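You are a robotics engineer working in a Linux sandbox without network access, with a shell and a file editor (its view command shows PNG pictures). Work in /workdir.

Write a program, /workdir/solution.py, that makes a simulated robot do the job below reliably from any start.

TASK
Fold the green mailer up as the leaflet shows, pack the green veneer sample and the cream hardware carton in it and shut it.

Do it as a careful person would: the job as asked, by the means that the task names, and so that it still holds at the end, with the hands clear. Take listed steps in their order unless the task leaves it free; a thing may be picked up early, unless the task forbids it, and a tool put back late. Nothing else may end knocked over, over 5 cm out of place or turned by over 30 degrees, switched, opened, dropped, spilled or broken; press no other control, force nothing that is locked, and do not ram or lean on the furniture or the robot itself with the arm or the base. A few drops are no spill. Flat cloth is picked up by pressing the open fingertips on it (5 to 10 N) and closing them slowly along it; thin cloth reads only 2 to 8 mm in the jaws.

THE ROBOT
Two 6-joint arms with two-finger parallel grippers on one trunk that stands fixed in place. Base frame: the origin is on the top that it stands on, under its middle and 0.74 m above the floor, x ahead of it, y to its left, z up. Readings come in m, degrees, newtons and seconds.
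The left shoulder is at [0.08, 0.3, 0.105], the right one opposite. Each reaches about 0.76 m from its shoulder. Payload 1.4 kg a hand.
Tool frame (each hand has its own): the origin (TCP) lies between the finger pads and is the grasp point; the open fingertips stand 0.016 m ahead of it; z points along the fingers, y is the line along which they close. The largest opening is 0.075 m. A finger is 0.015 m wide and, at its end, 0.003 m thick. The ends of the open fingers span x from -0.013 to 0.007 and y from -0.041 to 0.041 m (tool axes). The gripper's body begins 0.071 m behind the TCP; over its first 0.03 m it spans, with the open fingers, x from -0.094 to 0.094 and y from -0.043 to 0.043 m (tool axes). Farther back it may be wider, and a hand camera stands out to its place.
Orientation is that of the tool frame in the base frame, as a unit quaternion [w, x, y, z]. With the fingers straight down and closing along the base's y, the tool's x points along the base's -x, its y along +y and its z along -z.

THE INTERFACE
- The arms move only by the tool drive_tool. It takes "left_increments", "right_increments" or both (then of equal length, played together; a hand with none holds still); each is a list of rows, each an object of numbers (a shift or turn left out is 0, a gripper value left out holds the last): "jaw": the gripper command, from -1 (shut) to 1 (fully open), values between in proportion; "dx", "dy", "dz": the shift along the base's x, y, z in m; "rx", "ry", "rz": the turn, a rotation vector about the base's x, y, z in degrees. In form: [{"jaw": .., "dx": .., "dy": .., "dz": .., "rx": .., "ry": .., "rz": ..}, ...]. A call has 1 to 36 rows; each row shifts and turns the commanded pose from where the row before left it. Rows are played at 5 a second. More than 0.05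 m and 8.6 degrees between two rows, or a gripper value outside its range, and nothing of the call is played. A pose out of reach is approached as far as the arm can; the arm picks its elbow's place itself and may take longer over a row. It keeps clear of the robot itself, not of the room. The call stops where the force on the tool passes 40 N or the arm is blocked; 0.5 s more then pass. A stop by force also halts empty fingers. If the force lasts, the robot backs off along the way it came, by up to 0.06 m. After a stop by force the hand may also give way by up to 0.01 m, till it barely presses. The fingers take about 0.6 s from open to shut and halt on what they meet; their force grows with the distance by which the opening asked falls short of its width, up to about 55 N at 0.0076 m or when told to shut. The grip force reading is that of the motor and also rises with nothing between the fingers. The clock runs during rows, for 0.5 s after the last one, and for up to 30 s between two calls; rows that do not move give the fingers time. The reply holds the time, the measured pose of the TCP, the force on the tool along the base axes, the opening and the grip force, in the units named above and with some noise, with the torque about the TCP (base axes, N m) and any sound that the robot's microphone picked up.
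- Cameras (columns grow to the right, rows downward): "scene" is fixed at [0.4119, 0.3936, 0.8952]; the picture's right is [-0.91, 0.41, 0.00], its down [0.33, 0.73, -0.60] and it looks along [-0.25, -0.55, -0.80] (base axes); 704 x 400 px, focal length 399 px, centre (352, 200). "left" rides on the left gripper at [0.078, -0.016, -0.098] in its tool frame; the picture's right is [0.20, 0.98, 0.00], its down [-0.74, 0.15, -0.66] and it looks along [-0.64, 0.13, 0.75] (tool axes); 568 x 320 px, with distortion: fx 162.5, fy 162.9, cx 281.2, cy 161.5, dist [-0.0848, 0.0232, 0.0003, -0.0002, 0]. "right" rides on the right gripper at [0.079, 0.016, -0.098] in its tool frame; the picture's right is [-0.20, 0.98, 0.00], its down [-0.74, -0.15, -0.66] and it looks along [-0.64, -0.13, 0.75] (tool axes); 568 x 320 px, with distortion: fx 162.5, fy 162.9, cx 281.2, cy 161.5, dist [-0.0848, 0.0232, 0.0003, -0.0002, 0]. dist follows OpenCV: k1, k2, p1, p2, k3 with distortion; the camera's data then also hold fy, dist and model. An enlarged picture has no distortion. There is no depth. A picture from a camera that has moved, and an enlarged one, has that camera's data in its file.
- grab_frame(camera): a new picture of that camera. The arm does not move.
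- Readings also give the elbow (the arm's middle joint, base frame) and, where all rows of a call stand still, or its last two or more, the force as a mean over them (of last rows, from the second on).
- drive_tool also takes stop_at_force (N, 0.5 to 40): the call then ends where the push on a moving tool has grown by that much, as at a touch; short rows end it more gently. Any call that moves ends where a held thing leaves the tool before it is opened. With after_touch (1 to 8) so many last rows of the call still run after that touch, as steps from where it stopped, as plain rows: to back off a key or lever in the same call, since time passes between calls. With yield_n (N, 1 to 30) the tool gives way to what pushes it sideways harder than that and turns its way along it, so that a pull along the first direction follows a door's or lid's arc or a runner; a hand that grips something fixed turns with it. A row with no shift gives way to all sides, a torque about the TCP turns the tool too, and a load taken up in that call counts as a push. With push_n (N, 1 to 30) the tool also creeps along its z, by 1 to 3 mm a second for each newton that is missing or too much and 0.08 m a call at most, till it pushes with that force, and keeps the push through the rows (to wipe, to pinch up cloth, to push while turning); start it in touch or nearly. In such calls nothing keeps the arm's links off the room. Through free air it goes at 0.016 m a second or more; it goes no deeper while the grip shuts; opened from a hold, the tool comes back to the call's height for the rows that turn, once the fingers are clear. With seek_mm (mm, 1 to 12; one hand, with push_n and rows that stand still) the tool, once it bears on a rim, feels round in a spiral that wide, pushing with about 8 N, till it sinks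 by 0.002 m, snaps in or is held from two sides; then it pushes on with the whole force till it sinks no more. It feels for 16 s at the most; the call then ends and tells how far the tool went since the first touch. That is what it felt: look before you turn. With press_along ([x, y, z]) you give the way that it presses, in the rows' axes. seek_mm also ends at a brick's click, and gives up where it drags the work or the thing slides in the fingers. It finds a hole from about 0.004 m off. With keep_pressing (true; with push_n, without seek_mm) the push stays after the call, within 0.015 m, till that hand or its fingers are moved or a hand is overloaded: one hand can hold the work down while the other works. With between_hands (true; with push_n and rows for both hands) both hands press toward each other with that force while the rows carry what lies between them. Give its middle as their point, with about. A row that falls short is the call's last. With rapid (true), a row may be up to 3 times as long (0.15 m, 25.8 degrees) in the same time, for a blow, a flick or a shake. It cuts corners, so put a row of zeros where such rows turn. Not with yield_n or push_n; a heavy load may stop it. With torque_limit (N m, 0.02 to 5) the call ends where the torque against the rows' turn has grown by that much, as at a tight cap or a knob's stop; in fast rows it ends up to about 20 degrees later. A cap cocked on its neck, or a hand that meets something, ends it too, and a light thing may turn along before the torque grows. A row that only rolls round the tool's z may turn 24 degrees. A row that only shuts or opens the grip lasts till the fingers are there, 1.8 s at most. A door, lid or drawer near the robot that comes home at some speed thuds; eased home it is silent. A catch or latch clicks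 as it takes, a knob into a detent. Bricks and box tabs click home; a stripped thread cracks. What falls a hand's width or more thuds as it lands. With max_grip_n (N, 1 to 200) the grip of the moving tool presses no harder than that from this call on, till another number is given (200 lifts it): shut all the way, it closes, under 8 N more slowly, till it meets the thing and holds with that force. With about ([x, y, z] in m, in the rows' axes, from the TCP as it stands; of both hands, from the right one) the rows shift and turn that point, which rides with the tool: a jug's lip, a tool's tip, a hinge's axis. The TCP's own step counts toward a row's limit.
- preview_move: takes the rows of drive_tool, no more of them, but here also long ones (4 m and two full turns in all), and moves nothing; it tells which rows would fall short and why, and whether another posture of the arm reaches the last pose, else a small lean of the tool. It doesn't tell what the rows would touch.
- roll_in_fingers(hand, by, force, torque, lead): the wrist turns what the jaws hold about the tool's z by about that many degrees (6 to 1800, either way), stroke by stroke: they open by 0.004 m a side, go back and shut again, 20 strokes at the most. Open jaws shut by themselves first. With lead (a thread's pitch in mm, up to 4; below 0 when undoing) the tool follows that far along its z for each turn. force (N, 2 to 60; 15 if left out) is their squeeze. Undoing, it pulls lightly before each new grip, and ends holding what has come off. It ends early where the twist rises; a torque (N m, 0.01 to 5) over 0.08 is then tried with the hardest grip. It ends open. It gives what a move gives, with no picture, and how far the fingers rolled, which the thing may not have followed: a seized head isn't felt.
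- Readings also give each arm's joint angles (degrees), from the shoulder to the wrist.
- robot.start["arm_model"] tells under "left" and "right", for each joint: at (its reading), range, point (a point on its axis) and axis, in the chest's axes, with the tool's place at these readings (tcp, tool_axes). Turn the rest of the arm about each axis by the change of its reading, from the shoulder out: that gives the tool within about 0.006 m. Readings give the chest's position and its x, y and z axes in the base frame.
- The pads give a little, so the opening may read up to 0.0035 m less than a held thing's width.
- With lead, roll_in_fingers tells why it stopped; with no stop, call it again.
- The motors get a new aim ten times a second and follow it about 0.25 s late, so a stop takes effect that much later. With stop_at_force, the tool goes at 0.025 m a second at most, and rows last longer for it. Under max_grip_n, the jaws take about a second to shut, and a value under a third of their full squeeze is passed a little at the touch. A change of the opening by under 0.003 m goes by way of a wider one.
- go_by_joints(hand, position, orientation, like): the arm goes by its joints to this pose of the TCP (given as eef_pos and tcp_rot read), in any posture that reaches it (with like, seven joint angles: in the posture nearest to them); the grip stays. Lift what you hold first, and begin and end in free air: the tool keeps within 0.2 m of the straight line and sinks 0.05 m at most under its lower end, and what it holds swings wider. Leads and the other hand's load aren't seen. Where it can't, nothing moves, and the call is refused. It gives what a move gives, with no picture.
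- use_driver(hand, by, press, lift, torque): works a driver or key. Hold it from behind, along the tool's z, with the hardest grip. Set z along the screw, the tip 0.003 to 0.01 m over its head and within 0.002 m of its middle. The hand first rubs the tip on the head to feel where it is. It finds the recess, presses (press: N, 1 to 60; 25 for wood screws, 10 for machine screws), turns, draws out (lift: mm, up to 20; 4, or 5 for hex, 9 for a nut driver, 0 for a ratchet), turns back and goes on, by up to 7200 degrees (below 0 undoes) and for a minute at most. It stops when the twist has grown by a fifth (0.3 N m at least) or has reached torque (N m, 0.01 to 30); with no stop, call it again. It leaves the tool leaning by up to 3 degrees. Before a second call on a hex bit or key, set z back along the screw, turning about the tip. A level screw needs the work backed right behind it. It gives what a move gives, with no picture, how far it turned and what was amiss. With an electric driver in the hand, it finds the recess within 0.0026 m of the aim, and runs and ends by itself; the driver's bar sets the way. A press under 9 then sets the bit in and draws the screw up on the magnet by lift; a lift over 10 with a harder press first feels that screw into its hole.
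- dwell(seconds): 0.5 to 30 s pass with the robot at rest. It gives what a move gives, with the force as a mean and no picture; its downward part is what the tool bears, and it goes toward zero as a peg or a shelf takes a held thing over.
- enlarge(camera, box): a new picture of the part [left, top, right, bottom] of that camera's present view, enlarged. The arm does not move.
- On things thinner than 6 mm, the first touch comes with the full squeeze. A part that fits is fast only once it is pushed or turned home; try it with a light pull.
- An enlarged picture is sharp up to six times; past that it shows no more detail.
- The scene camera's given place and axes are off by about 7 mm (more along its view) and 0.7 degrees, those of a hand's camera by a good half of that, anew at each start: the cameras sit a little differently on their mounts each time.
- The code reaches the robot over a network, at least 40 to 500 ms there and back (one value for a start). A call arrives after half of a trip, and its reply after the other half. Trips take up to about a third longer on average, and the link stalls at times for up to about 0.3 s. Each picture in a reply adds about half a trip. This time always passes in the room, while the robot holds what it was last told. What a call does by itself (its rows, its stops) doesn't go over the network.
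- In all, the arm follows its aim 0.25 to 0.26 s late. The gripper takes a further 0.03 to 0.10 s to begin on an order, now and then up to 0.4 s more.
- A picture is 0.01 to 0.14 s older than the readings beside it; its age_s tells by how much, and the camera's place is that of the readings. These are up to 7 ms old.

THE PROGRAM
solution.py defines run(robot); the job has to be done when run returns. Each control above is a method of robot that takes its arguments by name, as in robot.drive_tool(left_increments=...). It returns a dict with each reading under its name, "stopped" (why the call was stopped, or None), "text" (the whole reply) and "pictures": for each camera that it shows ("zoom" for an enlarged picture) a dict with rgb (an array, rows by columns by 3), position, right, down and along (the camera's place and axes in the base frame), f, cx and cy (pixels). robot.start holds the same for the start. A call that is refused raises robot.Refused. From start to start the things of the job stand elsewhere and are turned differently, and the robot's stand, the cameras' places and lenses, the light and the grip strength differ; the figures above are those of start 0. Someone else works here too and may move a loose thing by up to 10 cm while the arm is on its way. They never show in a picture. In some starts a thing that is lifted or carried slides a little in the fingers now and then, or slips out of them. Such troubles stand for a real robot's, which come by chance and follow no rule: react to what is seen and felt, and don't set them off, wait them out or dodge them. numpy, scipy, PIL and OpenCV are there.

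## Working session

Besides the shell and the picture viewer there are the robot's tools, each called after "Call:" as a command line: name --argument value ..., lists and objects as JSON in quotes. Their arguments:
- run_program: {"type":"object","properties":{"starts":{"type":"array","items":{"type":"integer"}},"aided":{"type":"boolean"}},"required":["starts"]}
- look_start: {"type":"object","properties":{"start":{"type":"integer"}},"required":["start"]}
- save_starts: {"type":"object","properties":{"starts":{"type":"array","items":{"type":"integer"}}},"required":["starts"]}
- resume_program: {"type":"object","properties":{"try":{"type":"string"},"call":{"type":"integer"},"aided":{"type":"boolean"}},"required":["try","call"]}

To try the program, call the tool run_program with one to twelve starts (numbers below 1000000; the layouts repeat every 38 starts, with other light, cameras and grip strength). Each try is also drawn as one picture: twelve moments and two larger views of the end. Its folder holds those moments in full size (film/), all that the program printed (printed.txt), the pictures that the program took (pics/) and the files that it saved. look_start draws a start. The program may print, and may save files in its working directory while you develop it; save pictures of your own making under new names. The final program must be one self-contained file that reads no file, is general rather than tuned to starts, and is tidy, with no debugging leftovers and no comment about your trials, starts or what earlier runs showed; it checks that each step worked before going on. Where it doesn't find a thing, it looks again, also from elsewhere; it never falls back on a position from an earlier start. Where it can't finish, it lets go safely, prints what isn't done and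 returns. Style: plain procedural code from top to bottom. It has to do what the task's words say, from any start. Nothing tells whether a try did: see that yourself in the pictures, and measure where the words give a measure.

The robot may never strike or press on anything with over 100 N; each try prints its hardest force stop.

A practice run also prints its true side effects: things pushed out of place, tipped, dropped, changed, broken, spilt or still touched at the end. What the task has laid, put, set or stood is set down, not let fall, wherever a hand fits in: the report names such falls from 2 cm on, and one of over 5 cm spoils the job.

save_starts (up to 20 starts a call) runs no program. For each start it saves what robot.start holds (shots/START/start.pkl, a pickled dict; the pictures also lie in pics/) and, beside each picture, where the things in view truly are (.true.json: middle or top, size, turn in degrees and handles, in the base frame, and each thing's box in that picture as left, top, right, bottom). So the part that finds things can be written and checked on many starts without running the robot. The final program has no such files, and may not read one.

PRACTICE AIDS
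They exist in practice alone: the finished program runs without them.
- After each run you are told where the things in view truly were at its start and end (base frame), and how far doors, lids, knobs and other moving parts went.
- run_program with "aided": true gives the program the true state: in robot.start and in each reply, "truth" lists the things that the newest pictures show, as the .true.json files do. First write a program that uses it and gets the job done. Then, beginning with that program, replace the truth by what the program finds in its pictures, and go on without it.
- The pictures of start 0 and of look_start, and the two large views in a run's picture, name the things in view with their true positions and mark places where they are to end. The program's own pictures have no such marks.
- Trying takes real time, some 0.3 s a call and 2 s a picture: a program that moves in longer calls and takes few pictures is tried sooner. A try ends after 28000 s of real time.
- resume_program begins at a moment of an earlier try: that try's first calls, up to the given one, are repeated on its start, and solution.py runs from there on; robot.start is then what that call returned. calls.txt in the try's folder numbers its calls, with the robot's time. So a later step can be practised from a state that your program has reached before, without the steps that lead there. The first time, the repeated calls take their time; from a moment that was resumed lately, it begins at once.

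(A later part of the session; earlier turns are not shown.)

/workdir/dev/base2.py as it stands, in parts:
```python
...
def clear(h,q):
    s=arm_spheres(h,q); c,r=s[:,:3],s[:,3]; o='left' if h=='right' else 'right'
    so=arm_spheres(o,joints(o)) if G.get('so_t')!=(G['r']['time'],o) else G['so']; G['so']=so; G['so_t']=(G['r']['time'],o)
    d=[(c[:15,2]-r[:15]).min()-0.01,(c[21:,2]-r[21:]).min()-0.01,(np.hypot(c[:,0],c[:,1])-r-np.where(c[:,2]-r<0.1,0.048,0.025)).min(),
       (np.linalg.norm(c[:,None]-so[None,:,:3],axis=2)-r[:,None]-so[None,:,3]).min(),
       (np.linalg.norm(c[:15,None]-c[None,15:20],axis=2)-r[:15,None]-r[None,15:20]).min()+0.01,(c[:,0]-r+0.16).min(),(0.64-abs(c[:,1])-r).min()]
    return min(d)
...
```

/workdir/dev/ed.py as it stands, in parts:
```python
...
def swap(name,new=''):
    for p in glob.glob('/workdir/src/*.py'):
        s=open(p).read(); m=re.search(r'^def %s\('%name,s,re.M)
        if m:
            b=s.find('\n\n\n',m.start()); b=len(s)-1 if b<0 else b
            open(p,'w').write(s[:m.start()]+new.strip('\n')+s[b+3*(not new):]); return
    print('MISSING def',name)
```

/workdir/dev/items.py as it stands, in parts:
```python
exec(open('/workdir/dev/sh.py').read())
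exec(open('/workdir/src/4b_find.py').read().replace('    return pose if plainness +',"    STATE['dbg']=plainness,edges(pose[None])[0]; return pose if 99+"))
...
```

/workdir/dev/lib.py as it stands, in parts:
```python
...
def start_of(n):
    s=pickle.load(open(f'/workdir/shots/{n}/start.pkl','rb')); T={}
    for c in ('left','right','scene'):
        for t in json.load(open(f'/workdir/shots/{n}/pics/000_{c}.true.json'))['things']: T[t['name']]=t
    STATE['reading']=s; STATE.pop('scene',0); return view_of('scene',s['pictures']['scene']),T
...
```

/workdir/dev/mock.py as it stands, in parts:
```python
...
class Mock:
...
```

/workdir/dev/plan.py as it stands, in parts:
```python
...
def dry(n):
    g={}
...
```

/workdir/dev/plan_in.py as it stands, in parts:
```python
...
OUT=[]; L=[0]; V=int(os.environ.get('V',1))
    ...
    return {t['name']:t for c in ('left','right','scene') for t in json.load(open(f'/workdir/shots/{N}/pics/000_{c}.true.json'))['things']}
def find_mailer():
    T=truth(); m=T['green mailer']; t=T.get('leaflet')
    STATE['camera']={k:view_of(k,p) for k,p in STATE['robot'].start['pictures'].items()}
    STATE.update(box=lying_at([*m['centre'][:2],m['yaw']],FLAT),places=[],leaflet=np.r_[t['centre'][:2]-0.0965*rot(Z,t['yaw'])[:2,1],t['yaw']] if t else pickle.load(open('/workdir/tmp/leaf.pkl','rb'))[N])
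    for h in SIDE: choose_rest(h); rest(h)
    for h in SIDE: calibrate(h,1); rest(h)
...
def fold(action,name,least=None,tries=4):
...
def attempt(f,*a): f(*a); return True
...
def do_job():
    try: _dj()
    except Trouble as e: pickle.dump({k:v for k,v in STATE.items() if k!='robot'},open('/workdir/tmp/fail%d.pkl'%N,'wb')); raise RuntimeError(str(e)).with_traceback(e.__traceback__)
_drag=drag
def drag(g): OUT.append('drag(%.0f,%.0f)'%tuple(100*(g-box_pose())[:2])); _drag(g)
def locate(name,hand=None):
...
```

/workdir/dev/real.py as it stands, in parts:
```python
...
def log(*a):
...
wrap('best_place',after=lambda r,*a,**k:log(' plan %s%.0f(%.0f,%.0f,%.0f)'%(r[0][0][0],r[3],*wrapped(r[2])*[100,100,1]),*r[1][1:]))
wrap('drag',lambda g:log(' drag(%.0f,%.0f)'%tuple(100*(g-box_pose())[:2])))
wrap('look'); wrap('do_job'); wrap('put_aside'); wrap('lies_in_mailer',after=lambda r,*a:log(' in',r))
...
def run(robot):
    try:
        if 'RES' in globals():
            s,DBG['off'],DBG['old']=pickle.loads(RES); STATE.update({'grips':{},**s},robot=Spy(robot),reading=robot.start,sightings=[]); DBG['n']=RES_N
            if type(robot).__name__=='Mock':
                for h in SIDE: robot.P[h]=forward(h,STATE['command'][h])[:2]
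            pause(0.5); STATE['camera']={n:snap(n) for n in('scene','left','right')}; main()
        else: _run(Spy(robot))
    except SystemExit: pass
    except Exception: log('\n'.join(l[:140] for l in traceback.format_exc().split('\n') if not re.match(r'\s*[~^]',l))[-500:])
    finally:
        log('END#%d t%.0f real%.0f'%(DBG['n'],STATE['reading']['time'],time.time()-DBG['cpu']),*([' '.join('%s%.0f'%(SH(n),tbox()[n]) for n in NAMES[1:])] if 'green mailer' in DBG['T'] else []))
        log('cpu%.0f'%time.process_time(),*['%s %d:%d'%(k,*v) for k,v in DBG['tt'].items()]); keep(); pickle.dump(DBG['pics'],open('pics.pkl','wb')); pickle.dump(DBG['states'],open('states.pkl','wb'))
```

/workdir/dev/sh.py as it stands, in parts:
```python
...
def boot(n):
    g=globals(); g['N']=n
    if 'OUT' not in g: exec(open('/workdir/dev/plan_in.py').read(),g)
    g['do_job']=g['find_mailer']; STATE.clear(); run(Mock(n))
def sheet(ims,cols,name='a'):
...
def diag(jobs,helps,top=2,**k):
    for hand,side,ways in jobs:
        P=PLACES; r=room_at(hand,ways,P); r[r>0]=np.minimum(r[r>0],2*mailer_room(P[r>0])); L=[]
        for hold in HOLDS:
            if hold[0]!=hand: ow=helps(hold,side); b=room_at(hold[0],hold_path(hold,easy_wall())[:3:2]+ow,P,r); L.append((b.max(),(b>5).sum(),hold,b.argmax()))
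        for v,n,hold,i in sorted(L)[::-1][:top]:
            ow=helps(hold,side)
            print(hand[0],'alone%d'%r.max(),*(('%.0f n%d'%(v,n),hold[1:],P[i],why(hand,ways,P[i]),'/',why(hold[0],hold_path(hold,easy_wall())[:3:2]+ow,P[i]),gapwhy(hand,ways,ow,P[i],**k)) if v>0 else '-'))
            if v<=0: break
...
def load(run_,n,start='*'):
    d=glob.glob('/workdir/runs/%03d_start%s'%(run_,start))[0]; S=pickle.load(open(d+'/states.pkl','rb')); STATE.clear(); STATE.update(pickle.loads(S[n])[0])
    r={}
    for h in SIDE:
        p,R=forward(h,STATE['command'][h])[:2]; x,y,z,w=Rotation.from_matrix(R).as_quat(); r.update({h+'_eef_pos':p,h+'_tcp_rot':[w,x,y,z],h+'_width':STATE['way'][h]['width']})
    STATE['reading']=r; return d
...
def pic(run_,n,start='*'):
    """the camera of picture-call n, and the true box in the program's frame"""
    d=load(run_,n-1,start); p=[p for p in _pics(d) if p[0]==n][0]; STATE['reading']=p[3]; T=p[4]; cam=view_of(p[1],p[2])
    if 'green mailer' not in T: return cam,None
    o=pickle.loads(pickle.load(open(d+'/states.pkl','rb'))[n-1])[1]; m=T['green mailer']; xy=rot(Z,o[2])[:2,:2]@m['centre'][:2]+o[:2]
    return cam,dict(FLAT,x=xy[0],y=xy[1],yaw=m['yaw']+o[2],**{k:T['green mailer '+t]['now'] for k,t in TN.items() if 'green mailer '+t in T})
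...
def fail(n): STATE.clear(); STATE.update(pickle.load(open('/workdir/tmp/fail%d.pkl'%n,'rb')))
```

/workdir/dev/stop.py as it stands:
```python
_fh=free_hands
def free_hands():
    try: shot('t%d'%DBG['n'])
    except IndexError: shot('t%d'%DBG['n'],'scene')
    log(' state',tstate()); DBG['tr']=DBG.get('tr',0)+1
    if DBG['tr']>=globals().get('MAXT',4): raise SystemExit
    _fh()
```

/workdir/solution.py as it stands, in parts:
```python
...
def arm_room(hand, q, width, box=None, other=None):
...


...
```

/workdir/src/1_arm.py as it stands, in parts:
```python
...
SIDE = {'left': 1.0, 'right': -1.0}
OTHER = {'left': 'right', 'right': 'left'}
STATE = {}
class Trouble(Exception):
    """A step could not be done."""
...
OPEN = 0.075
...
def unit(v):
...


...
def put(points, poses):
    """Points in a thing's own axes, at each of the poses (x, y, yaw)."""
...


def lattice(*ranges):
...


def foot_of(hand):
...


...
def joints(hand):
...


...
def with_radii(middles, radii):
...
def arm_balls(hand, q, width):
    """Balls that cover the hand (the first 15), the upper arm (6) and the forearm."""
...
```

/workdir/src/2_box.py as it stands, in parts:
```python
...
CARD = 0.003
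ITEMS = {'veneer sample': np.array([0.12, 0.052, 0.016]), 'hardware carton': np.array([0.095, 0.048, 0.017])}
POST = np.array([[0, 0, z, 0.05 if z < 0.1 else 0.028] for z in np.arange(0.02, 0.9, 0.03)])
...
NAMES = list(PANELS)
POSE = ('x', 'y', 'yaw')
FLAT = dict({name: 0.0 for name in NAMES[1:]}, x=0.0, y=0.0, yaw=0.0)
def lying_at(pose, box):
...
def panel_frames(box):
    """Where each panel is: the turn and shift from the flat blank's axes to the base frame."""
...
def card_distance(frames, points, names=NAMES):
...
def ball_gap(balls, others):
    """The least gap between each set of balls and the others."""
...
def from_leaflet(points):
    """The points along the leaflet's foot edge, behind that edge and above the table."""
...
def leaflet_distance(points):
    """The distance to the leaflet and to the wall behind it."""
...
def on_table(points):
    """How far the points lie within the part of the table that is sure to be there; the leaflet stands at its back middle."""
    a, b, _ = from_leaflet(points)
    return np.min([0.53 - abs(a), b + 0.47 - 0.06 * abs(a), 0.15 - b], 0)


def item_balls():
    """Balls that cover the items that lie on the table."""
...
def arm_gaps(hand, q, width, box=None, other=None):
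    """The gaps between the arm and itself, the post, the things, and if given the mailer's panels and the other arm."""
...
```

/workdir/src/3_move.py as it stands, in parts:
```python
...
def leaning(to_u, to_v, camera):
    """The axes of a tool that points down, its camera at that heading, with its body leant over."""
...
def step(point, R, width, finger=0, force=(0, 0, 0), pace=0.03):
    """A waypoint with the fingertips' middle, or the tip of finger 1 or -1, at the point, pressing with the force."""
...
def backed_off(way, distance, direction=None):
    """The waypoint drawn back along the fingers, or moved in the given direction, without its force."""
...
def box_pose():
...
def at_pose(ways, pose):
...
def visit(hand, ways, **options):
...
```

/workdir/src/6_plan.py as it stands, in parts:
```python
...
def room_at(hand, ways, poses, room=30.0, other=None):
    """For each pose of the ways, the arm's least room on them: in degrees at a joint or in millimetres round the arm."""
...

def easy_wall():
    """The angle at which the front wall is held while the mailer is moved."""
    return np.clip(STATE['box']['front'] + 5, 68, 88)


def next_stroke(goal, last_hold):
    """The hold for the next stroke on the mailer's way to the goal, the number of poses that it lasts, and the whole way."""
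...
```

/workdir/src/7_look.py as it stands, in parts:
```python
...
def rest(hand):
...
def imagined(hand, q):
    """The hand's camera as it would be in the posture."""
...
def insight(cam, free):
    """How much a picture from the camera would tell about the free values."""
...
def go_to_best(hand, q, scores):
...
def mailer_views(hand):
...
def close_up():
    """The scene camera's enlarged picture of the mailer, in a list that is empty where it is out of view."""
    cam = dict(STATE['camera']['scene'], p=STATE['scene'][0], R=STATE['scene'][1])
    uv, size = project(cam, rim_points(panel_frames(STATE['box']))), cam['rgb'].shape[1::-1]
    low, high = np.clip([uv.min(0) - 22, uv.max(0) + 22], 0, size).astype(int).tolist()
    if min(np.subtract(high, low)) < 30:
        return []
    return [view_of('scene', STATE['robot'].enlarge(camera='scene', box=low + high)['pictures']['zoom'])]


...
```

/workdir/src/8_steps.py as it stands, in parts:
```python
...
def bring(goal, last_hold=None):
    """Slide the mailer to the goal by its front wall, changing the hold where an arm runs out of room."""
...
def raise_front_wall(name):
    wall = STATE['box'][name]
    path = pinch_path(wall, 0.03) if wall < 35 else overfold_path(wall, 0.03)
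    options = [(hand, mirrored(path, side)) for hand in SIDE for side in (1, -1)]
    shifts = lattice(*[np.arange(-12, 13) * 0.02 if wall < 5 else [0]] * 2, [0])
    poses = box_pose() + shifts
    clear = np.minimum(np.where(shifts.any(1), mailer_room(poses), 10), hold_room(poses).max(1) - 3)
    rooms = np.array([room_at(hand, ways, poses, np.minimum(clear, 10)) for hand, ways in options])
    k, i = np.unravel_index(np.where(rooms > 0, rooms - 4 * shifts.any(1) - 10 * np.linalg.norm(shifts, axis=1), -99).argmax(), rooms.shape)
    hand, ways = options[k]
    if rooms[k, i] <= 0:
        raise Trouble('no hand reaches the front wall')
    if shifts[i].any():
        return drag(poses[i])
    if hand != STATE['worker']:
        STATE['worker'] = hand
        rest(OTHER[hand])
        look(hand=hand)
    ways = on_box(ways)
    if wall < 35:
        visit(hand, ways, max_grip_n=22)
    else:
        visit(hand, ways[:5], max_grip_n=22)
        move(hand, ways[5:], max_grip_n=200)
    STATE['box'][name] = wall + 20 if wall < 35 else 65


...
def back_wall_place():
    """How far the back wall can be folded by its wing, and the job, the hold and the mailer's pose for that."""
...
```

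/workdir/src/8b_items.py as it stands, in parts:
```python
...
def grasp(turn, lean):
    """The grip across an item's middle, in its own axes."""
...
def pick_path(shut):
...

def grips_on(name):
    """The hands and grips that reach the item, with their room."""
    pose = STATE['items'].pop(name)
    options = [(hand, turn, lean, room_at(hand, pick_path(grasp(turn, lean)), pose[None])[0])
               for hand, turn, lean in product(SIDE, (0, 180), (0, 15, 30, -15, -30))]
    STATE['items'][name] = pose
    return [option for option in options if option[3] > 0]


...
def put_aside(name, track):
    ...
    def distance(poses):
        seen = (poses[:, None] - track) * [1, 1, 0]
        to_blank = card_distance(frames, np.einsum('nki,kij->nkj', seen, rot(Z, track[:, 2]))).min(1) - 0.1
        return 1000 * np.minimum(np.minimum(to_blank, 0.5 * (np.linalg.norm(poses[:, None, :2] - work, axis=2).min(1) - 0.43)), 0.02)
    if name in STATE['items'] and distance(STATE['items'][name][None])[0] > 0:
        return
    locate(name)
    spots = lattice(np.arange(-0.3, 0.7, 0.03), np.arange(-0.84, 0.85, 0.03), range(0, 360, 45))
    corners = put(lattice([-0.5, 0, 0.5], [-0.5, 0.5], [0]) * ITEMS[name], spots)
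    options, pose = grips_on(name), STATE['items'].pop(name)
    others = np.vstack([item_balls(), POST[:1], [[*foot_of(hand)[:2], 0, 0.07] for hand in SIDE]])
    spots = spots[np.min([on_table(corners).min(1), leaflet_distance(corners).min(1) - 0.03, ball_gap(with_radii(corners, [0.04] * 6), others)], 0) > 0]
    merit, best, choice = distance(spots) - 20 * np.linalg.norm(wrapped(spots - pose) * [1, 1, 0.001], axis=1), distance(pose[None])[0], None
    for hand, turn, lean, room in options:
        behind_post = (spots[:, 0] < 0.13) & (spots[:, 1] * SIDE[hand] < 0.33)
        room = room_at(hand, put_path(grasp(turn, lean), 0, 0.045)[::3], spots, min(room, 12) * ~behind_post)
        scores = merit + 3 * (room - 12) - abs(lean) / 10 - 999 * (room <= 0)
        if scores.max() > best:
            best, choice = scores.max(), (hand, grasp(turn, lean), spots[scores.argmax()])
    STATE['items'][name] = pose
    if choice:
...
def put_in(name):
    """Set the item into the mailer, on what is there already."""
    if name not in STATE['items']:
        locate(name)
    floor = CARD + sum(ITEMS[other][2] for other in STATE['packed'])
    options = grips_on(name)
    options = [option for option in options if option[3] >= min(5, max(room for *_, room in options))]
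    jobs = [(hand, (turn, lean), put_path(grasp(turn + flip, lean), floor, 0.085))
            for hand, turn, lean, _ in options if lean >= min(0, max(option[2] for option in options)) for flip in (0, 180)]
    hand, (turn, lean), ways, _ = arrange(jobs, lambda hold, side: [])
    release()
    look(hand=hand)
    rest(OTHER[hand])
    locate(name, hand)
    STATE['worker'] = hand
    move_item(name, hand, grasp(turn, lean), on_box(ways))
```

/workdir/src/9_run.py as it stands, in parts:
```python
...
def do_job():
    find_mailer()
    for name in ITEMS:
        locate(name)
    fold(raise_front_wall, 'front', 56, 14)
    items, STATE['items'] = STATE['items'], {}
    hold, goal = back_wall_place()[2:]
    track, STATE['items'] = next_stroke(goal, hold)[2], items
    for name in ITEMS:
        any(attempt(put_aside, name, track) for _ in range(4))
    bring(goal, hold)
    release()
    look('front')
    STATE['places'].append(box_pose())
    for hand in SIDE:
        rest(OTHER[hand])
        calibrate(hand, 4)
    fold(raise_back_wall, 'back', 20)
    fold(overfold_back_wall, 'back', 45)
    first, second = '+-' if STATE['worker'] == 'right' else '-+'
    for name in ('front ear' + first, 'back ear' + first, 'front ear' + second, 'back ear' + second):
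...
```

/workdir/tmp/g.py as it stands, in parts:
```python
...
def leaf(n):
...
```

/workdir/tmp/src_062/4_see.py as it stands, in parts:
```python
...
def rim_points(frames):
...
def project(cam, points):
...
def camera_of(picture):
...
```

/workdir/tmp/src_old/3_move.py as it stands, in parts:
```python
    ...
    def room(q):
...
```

```bash
cd /workdir && cat > tmp/a.py <<'E'
exec(open('dev/sh.py').read())
Lf=pickle.load(open('tmp/leaf.pkl','rb'))
def T(n): return {t['name']:t for c in ('left','right','scene') for t in json.load(open(f'shots/{n}/pics/000_{c}.true.json'))['things']}
o=[]
for n in range(38):
    m=T(n)['green mailer']; STATE['leaflet']=Lf[n]; P=rim_points(panel_frames(lying_at([*m['centre'][:2],m['yaw']],FLAT))); a,b,_=from_leaflet(P); o.append('%d:%.0f,%.0f,%.0f'%(n,100*a.mean(),100*b.min(),100*b.max()))
print(*o)
ims=[]
for n in (34,33):
    s=pickle.load(open(f'shots/{n}/start.pkl','rb')); cam=camera_of(s['pictures']['scene']); im=s['pictures']['scene']['rgb'].copy(); print(cam['p'],Lf[n])
    for P in ([[-.21,0,0],[.21,0,0],[.21,.135,.265],[-.21,.135,.265]],[[-.53,-.44,0],[0,-.47,0],[.53,-.44,0],[.53,.15,0],[-.53,.15,0]]):
        cv2.polylines(im,[project(cam,put(np.array(P),Lf[n])).astype(np.int32)],True,(255,0,0),1)
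    ims.append(im)
sheet(ims,2)
E
python3 tmp/a.py
```

```text
0:-8,-50,-6 1:16,-43,-3 2:-1,-51,-7 3:10,-53,-9 4:-4,-51,-7 5:21,-48,-6 6:1,-47,-4 7:-14,-42,2 8:-8,-49,-9 9:-1,-54,-8 10:4,-49,-8 11:-3,-44,-2 12:12,-45,-3 13:-4,-48,-6 14:4,-48,-4 15:2,-42,-2 16:-4,-46,-5 17:-10,-50,-6 18:-11,-46,-5 19:-3,-48,-6 20:2,-49,-8 21:-12,-43,-2 22:-9,-46,-6 23:5,-44,-3 24:-1,-48,-4 25:-8,-44,-1 26:9,-51,-7 27:-4,-43,-2 28:5,-46,-5 29:8,-44,-1 30:-7,-45,-2 31:2,-49,-8 32:-5,-44,-2 33:18,-51,-9 34:-7,-55,-12 35:-2,-47,-4 36:5,-48,-6 37:-6,-50,-8
[ 0.732 -0.943  0.497] [-0.185 -0.121 94.5  ]
[ 0.372 -1.051  0.64 ] [-0.054 -0.35  81.   ]
```

View /workdir/tmp/a.png

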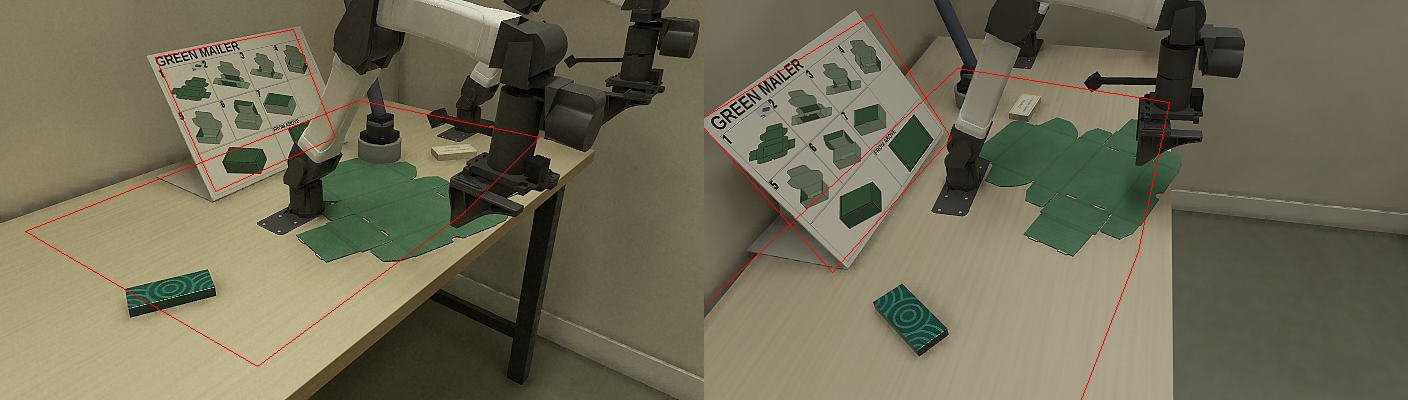

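```bash
cd /workdir && ./ed <<'E'
sub('2',"b + 0.47 - 0.06 * abs(a)","b + STATE['depth'] - 0.06 * abs(a)")
swap('easy_wall','''def easy_wall():
    """The angle at which the front wall is held while the mailer is moved."""
    return 88 if STATE['locked'] else 68
''')
swap('drag','''def drag(spot, start, goal):
    """Press a finger on the spot of a flat thing and slide that from the start to the goal."""
    poses = np.linspace(start, goal, 6)
    options = [(hand, step(spot, leaning(*lean, turn), 0, force=-5 * Z, pace=0.02))
               for lean in ((0, 0), (25, 0), (-25, 0), (0, 25), (0, -25)) for hand in SIDE for turn in range(0, 360, 30)]
    rooms = [room_at(hand, [press, backed_off(press, 0.04)], poses, 15 * press['R'][2, 2] ** 8).min() for hand, press in options]
    if max(rooms) <= 0:
        raise Trouble('no hand can slide it')
    hand, press = options[np.argmax(rooms)]
    first, last = at_pose([press], start) + at_pose([press], goal)
    pull = press['force'] + 3 * unit(last['p'] - first['p'])
    rest(OTHER[hand])
    STATE['worker'] = hand
    visit(hand, [backed_off(first, 0.04), backed_off(first, 0.008), dict(first, pace=0.004), dict(first, force=pull), dict(last, force=pull),
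                 last, backed_off(last, 0), backed_off(last, 0.04)])
''')
sub('8',"        return drag(poses[i])\n","""        drag([0, 0.045, CARD], box_pose(), poses[i])
        return STATE['box'].update(zip(POSE, poses[i]))
""")
swap('grips_on','''def free_spots(name, poses, margin):
    """Which poses leave the item on the table and clear of the robot and the other things."""
    corners = put(lattice([-0.5, 0, 0.5], [-0.5, 0.5], [0]) * ITEMS[name], poses)
    others = np.vstack([item_balls(), POST[:1], [[*foot_of(hand)[:2], 0, 0.04 + margin] for hand in SIDE]])
    return np.min([on_table(corners).min(-1), leaflet_distance(corners).min(-1) - margin,
                   card_distance(panel_frames(STATE['box']), corners).min(-1) - margin,
                   ball_gap(with_radii(corners, [margin] * 6), others)], 0) > 0


def grips_on(name):
    """The hands and grips that reach the item, with their room. Where it lies too cramped, it is first drawn out."""
    grips = list(product(SIDE, (0, 180), (0, 15, 30, -15, -30)))
    for _ in range(3):
        pose = STATE['last seen'][name] = STATE['items'].pop(name)
        shifts = lattice(*[np.arange(-8, 9) * 0.02] * 2, [0])
        poses = pose + np.vstack([0 * Z, shifts[free_spots(name, pose + np.linspace(0.3 * shifts, shifts, 4), 0.003).all(0)]])
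        rooms = np.array([room_at(hand, pick_path(grasp(turn, lean)), poses, 15) for hand, turn, lean in grips])
        if rooms[:, 0].max() > 3:
            STATE['items'][name] = pose
            return [(*option, room) for option, room in zip(grips, rooms[:, 0]) if room > 3]
        goal = poses[(rooms.max(0) - 80 * np.linalg.norm(poses - pose, axis=1)).argmax()]
        if (goal == pose).all():
            break
        drag(ITEMS[name] * Z, pose, goal)
        STATE['items'][name] = goal
        locate(name)
    raise Trouble('no hand can grip the %s' % name)
''')
sub('8b',"""    corners = put(lattice([-0.5, 0, 0.5], [-0.5, 0.5], [0]) * ITEMS[name], spots)
""","","""    others = np.vstack([item_balls(), POST[:1], [[*foot_of(hand)[:2], 0, 0.07] for hand in SIDE]])
    spots = spots[np.min([on_table(corners).min(1), leaflet_distance(corners).min(1) - 0.03, ball_gap(with_radii(corners, [0.04] * 6), others)], 0) > 0]
""","""    spots = spots[free_spots(name, spots, 0.035)]
""","""        return
    locate(name)
""","""        return
    if name not in STATE['items']:
        locate(name)
""")
sub('9',"""    fold(raise_front_wall, 'front', 56, 14)
    items, STATE['items'] = STATE['items'], {}
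    hold, goal = back_wall_place()[2:]
    track, STATE['items'] = next_stroke(goal, hold)[2], items
    for name in ITEMS:
        any(attempt(put_aside, name, track) for _ in range(4))
    bring(goal, hold)
""","""    items, STATE['items'] = STATE['items'], {}
    track, STATE['items'] = np.linspace(box_pose(), back_wall_place()[3], 9), items
    for name in ITEMS:
        any(attempt(put_aside, name, track) for _ in range(4))
    fold(raise_front_wall, 'front', 56, 14)
    hold, goal = back_wall_place()[2:]
    bring(goal, hold)
""","""    find_mailer()
""","""    find_mailer()
    STATE['depth'] = max(0.47, -from_leaflet(rim_points(panel_frames(STATE['box'])))[1].min() - 0.02)
""")
sub('dev/plan_in.py',"def drag(g): OUT.append('drag(%.0f,%.0f)'%tuple(100*(g-box_pose())[:2])); _drag(g)","def drag(s,a,g): OUT.append('drag%d(%.0f,%.0f)'%(1000*s[2],*100*(g-a)[:2])); _drag(s,a,g)")
sub('dev/real.py',"lambda g:log(' drag(%.0f,%.0f)'%tuple(100*(g-box_pose())[:2]))","lambda s,a,g:log(' drag%d(%.0f,%.0f)'%(1000*s[2],*100*(g-a)[:2]))","{'grips':{},**s}","{'grips':{},'depth':.47,**s}")
sub('dev/sh.py',"STATE.clear(); STATE.update(pickle.loads(S[n])[0])","STATE.clear(); STATE.update({'depth':.47,**pickle.loads(S[n])[0]})","g['do_job']=g['find_mailer']; STATE.clear(); run(Mock(n))","g['do_job']=g['find_mailer']; STATE.clear(); run(Mock(n)); STATE['depth'] = max(0.47, -from_leaflet(rim_points(panel_frames(STATE['box'])))[1].min() - 0.02)")
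E
python3 dev/plan.py 0 1 2 4 5 8 9 10 13 16 19 26 33 17 18 20 21 22 23 24 28 29 30 31 32 34 35 36 2>&1 | grep -v '^The mailer' | sed 's/ sim.*looks[0-9]*//; s/RuntimeError//; s/do_job:33>//' | cut -c1-200 | tr '\n' ';'
```

```text
1 OK;0 OK drag3(0,2);4 FAIL ('the right hand finds no place to look from') do_job:63>bring:50>look:15>go_to_best:42 drag3(6,-8);2 OK drag3(0,-4);5 OK;8 OK drag3(0,16);9 OK;10 OK;13 OK drag3(4,10);16 OK drag17(-2,-2);19 OK drag3(2,-4) flap:l8(24,8,-84)125;26 OK;33 OK drag3(-2,8);17 OK;20 OK drag17(-4,2);18 OK drag3(2,2);22 FAIL ('the right arm finds no free way') do_job:63>bring:45>take_hold:28>rest:11>travel:172 drag3(8,10);21 OK drag3(2,-6);23 OK drag17(6,2);24 OK;28 OK drag3(2,2);30 OK drag3(4,-8);29 OK drag3(2,-2);31 FAIL ('the left arm finds no free way') do_job:63>bring:45>take_hold:28>rest:11>travel:172 drag3(6,-10);32 OK;34 OK;35 OK;36 OK drag3(0,6);
```

```bash
cd /workdir && cat > tmp/a.py <<'E'
exec(open('dev/sh.py').read())
GN=['own','foot','ahead','post','tab','leaf']+NAMES+['table','other']
for n,h in ((4,'right'),(22,'right'),(31,'left')):
    fail(n); o=arm_balls(OTHER[h],joints(OTHER[h]),OPEN); print(n,box_pose(),STATE['hold'],STATE['command'],STATE['rest'][h])
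    for q in (STATE['command'][h],STATE['rest'][h]):
        g=1000*arm_gaps(h,q,OPEN,STATE['box'],o); print('  ',[(GN[i],int(g[i])) for i in np.argsort(g)[:3]])
    if n==4: print(len(mailer_views(h)))
E
python3 tmp/a.py | sed 's/  */ /g; s/np.float64//g; s/array//g; s/\.[0-9]*,/,/g'
```

```text
4 [ 0.305 -0.208 200.298] ('left', 1, 125) {'left': ([ 76, 34, 84, 43, 126, 98.598]), 'right': ([ 0. , -35. , 105. , 75, 90. , 0. ])} [ 0 -35 105 75 90 0]
 [('other', 11), ('table', 28), ('tab', 40)]
 [('other', 11), ('table', 28), ('tab', 40)]
22
22 [ 0.305 -0.207 196.904] None {'left': ([ 85.05 , 31, 80, 58, 137, 107.043]), 'right': ([ 6, -29, 118, 62, 98, -12.908])} [ 0 -35 105 75 90 0]
 [('other', 9), ('table', 28), ('tab', 40)]
 [('other', 11), ('table', 28), ('tab', 40)]
31 [ 0.304 0.198 -16.308] None {'left': ([ 21, -26, 110, 65, 114, -17.397]), 'right': ([ 84, 28.65 , 84, 55, 137, 105.854])} [ 0 -35 105 75 90 0]
 [('other', 15), ('table', 28), ('tab', 40)]
 [('other', 22), ('table', 28), ('tab', 40)]
```

```bash
cd /workdir && ./ed <<'E'
sub('7',"lattice((-25, -55, -85, 0), (-35, -20, -50, 0)","lattice((-40, -25, -60, -85, 0), (-30, -15, -50, 0)","arm_room(hand, q, OPEN), 0.05)","arm_room(hand, q, OPEN), 0.035)")
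E
python3 dev/plan.py 4 22 31 8 2>&1 | grep -v '^The mailer' | sed 's/ sim.*looks[0-9]*//; s/RuntimeError//; s/do_job:33>//' | cut -c1-200 | tr '\n' ';'; ./mk dev/real.py dev/stop.py; sed -i 's/MAXT.,4/MAXT'"'"',6/' dev/stop.py; ./mk dev/real.py dev/stop.py; tail -3 solution.py
```

```text
4 FAIL ('the right hand finds no place to look from') do_job:63>bring:50>look:15>go_to_best:42 drag3(6,-8);22 OK drag3(8,10);31 OK drag3(6,-10);8 OK drag3(0,16);    log(' state',tstate()); DBG['tr']=DBG.get('tr',0)+1
    if DBG['tr']>=globals().get('MAXT',6): raise SystemExit
    _fh()
```

```bash
cd /workdir && ./ed <<'E'
sub('7',"""        go_to_best(hand, q, [insight(imagined(hand, posture), free) for posture in q] + np.minimum(away, 90) / (15 if cams else -60))
""","""        merits = [insight(imagined(hand, posture), free) for posture in q] + np.minimum(away, 90) / (15 if cams else -60)
        with suppress(Trouble):
            go_to_best(hand, q, merits)
""")
E
./mk dev/real.py dev/stop.py
```

```text
(no output)
```

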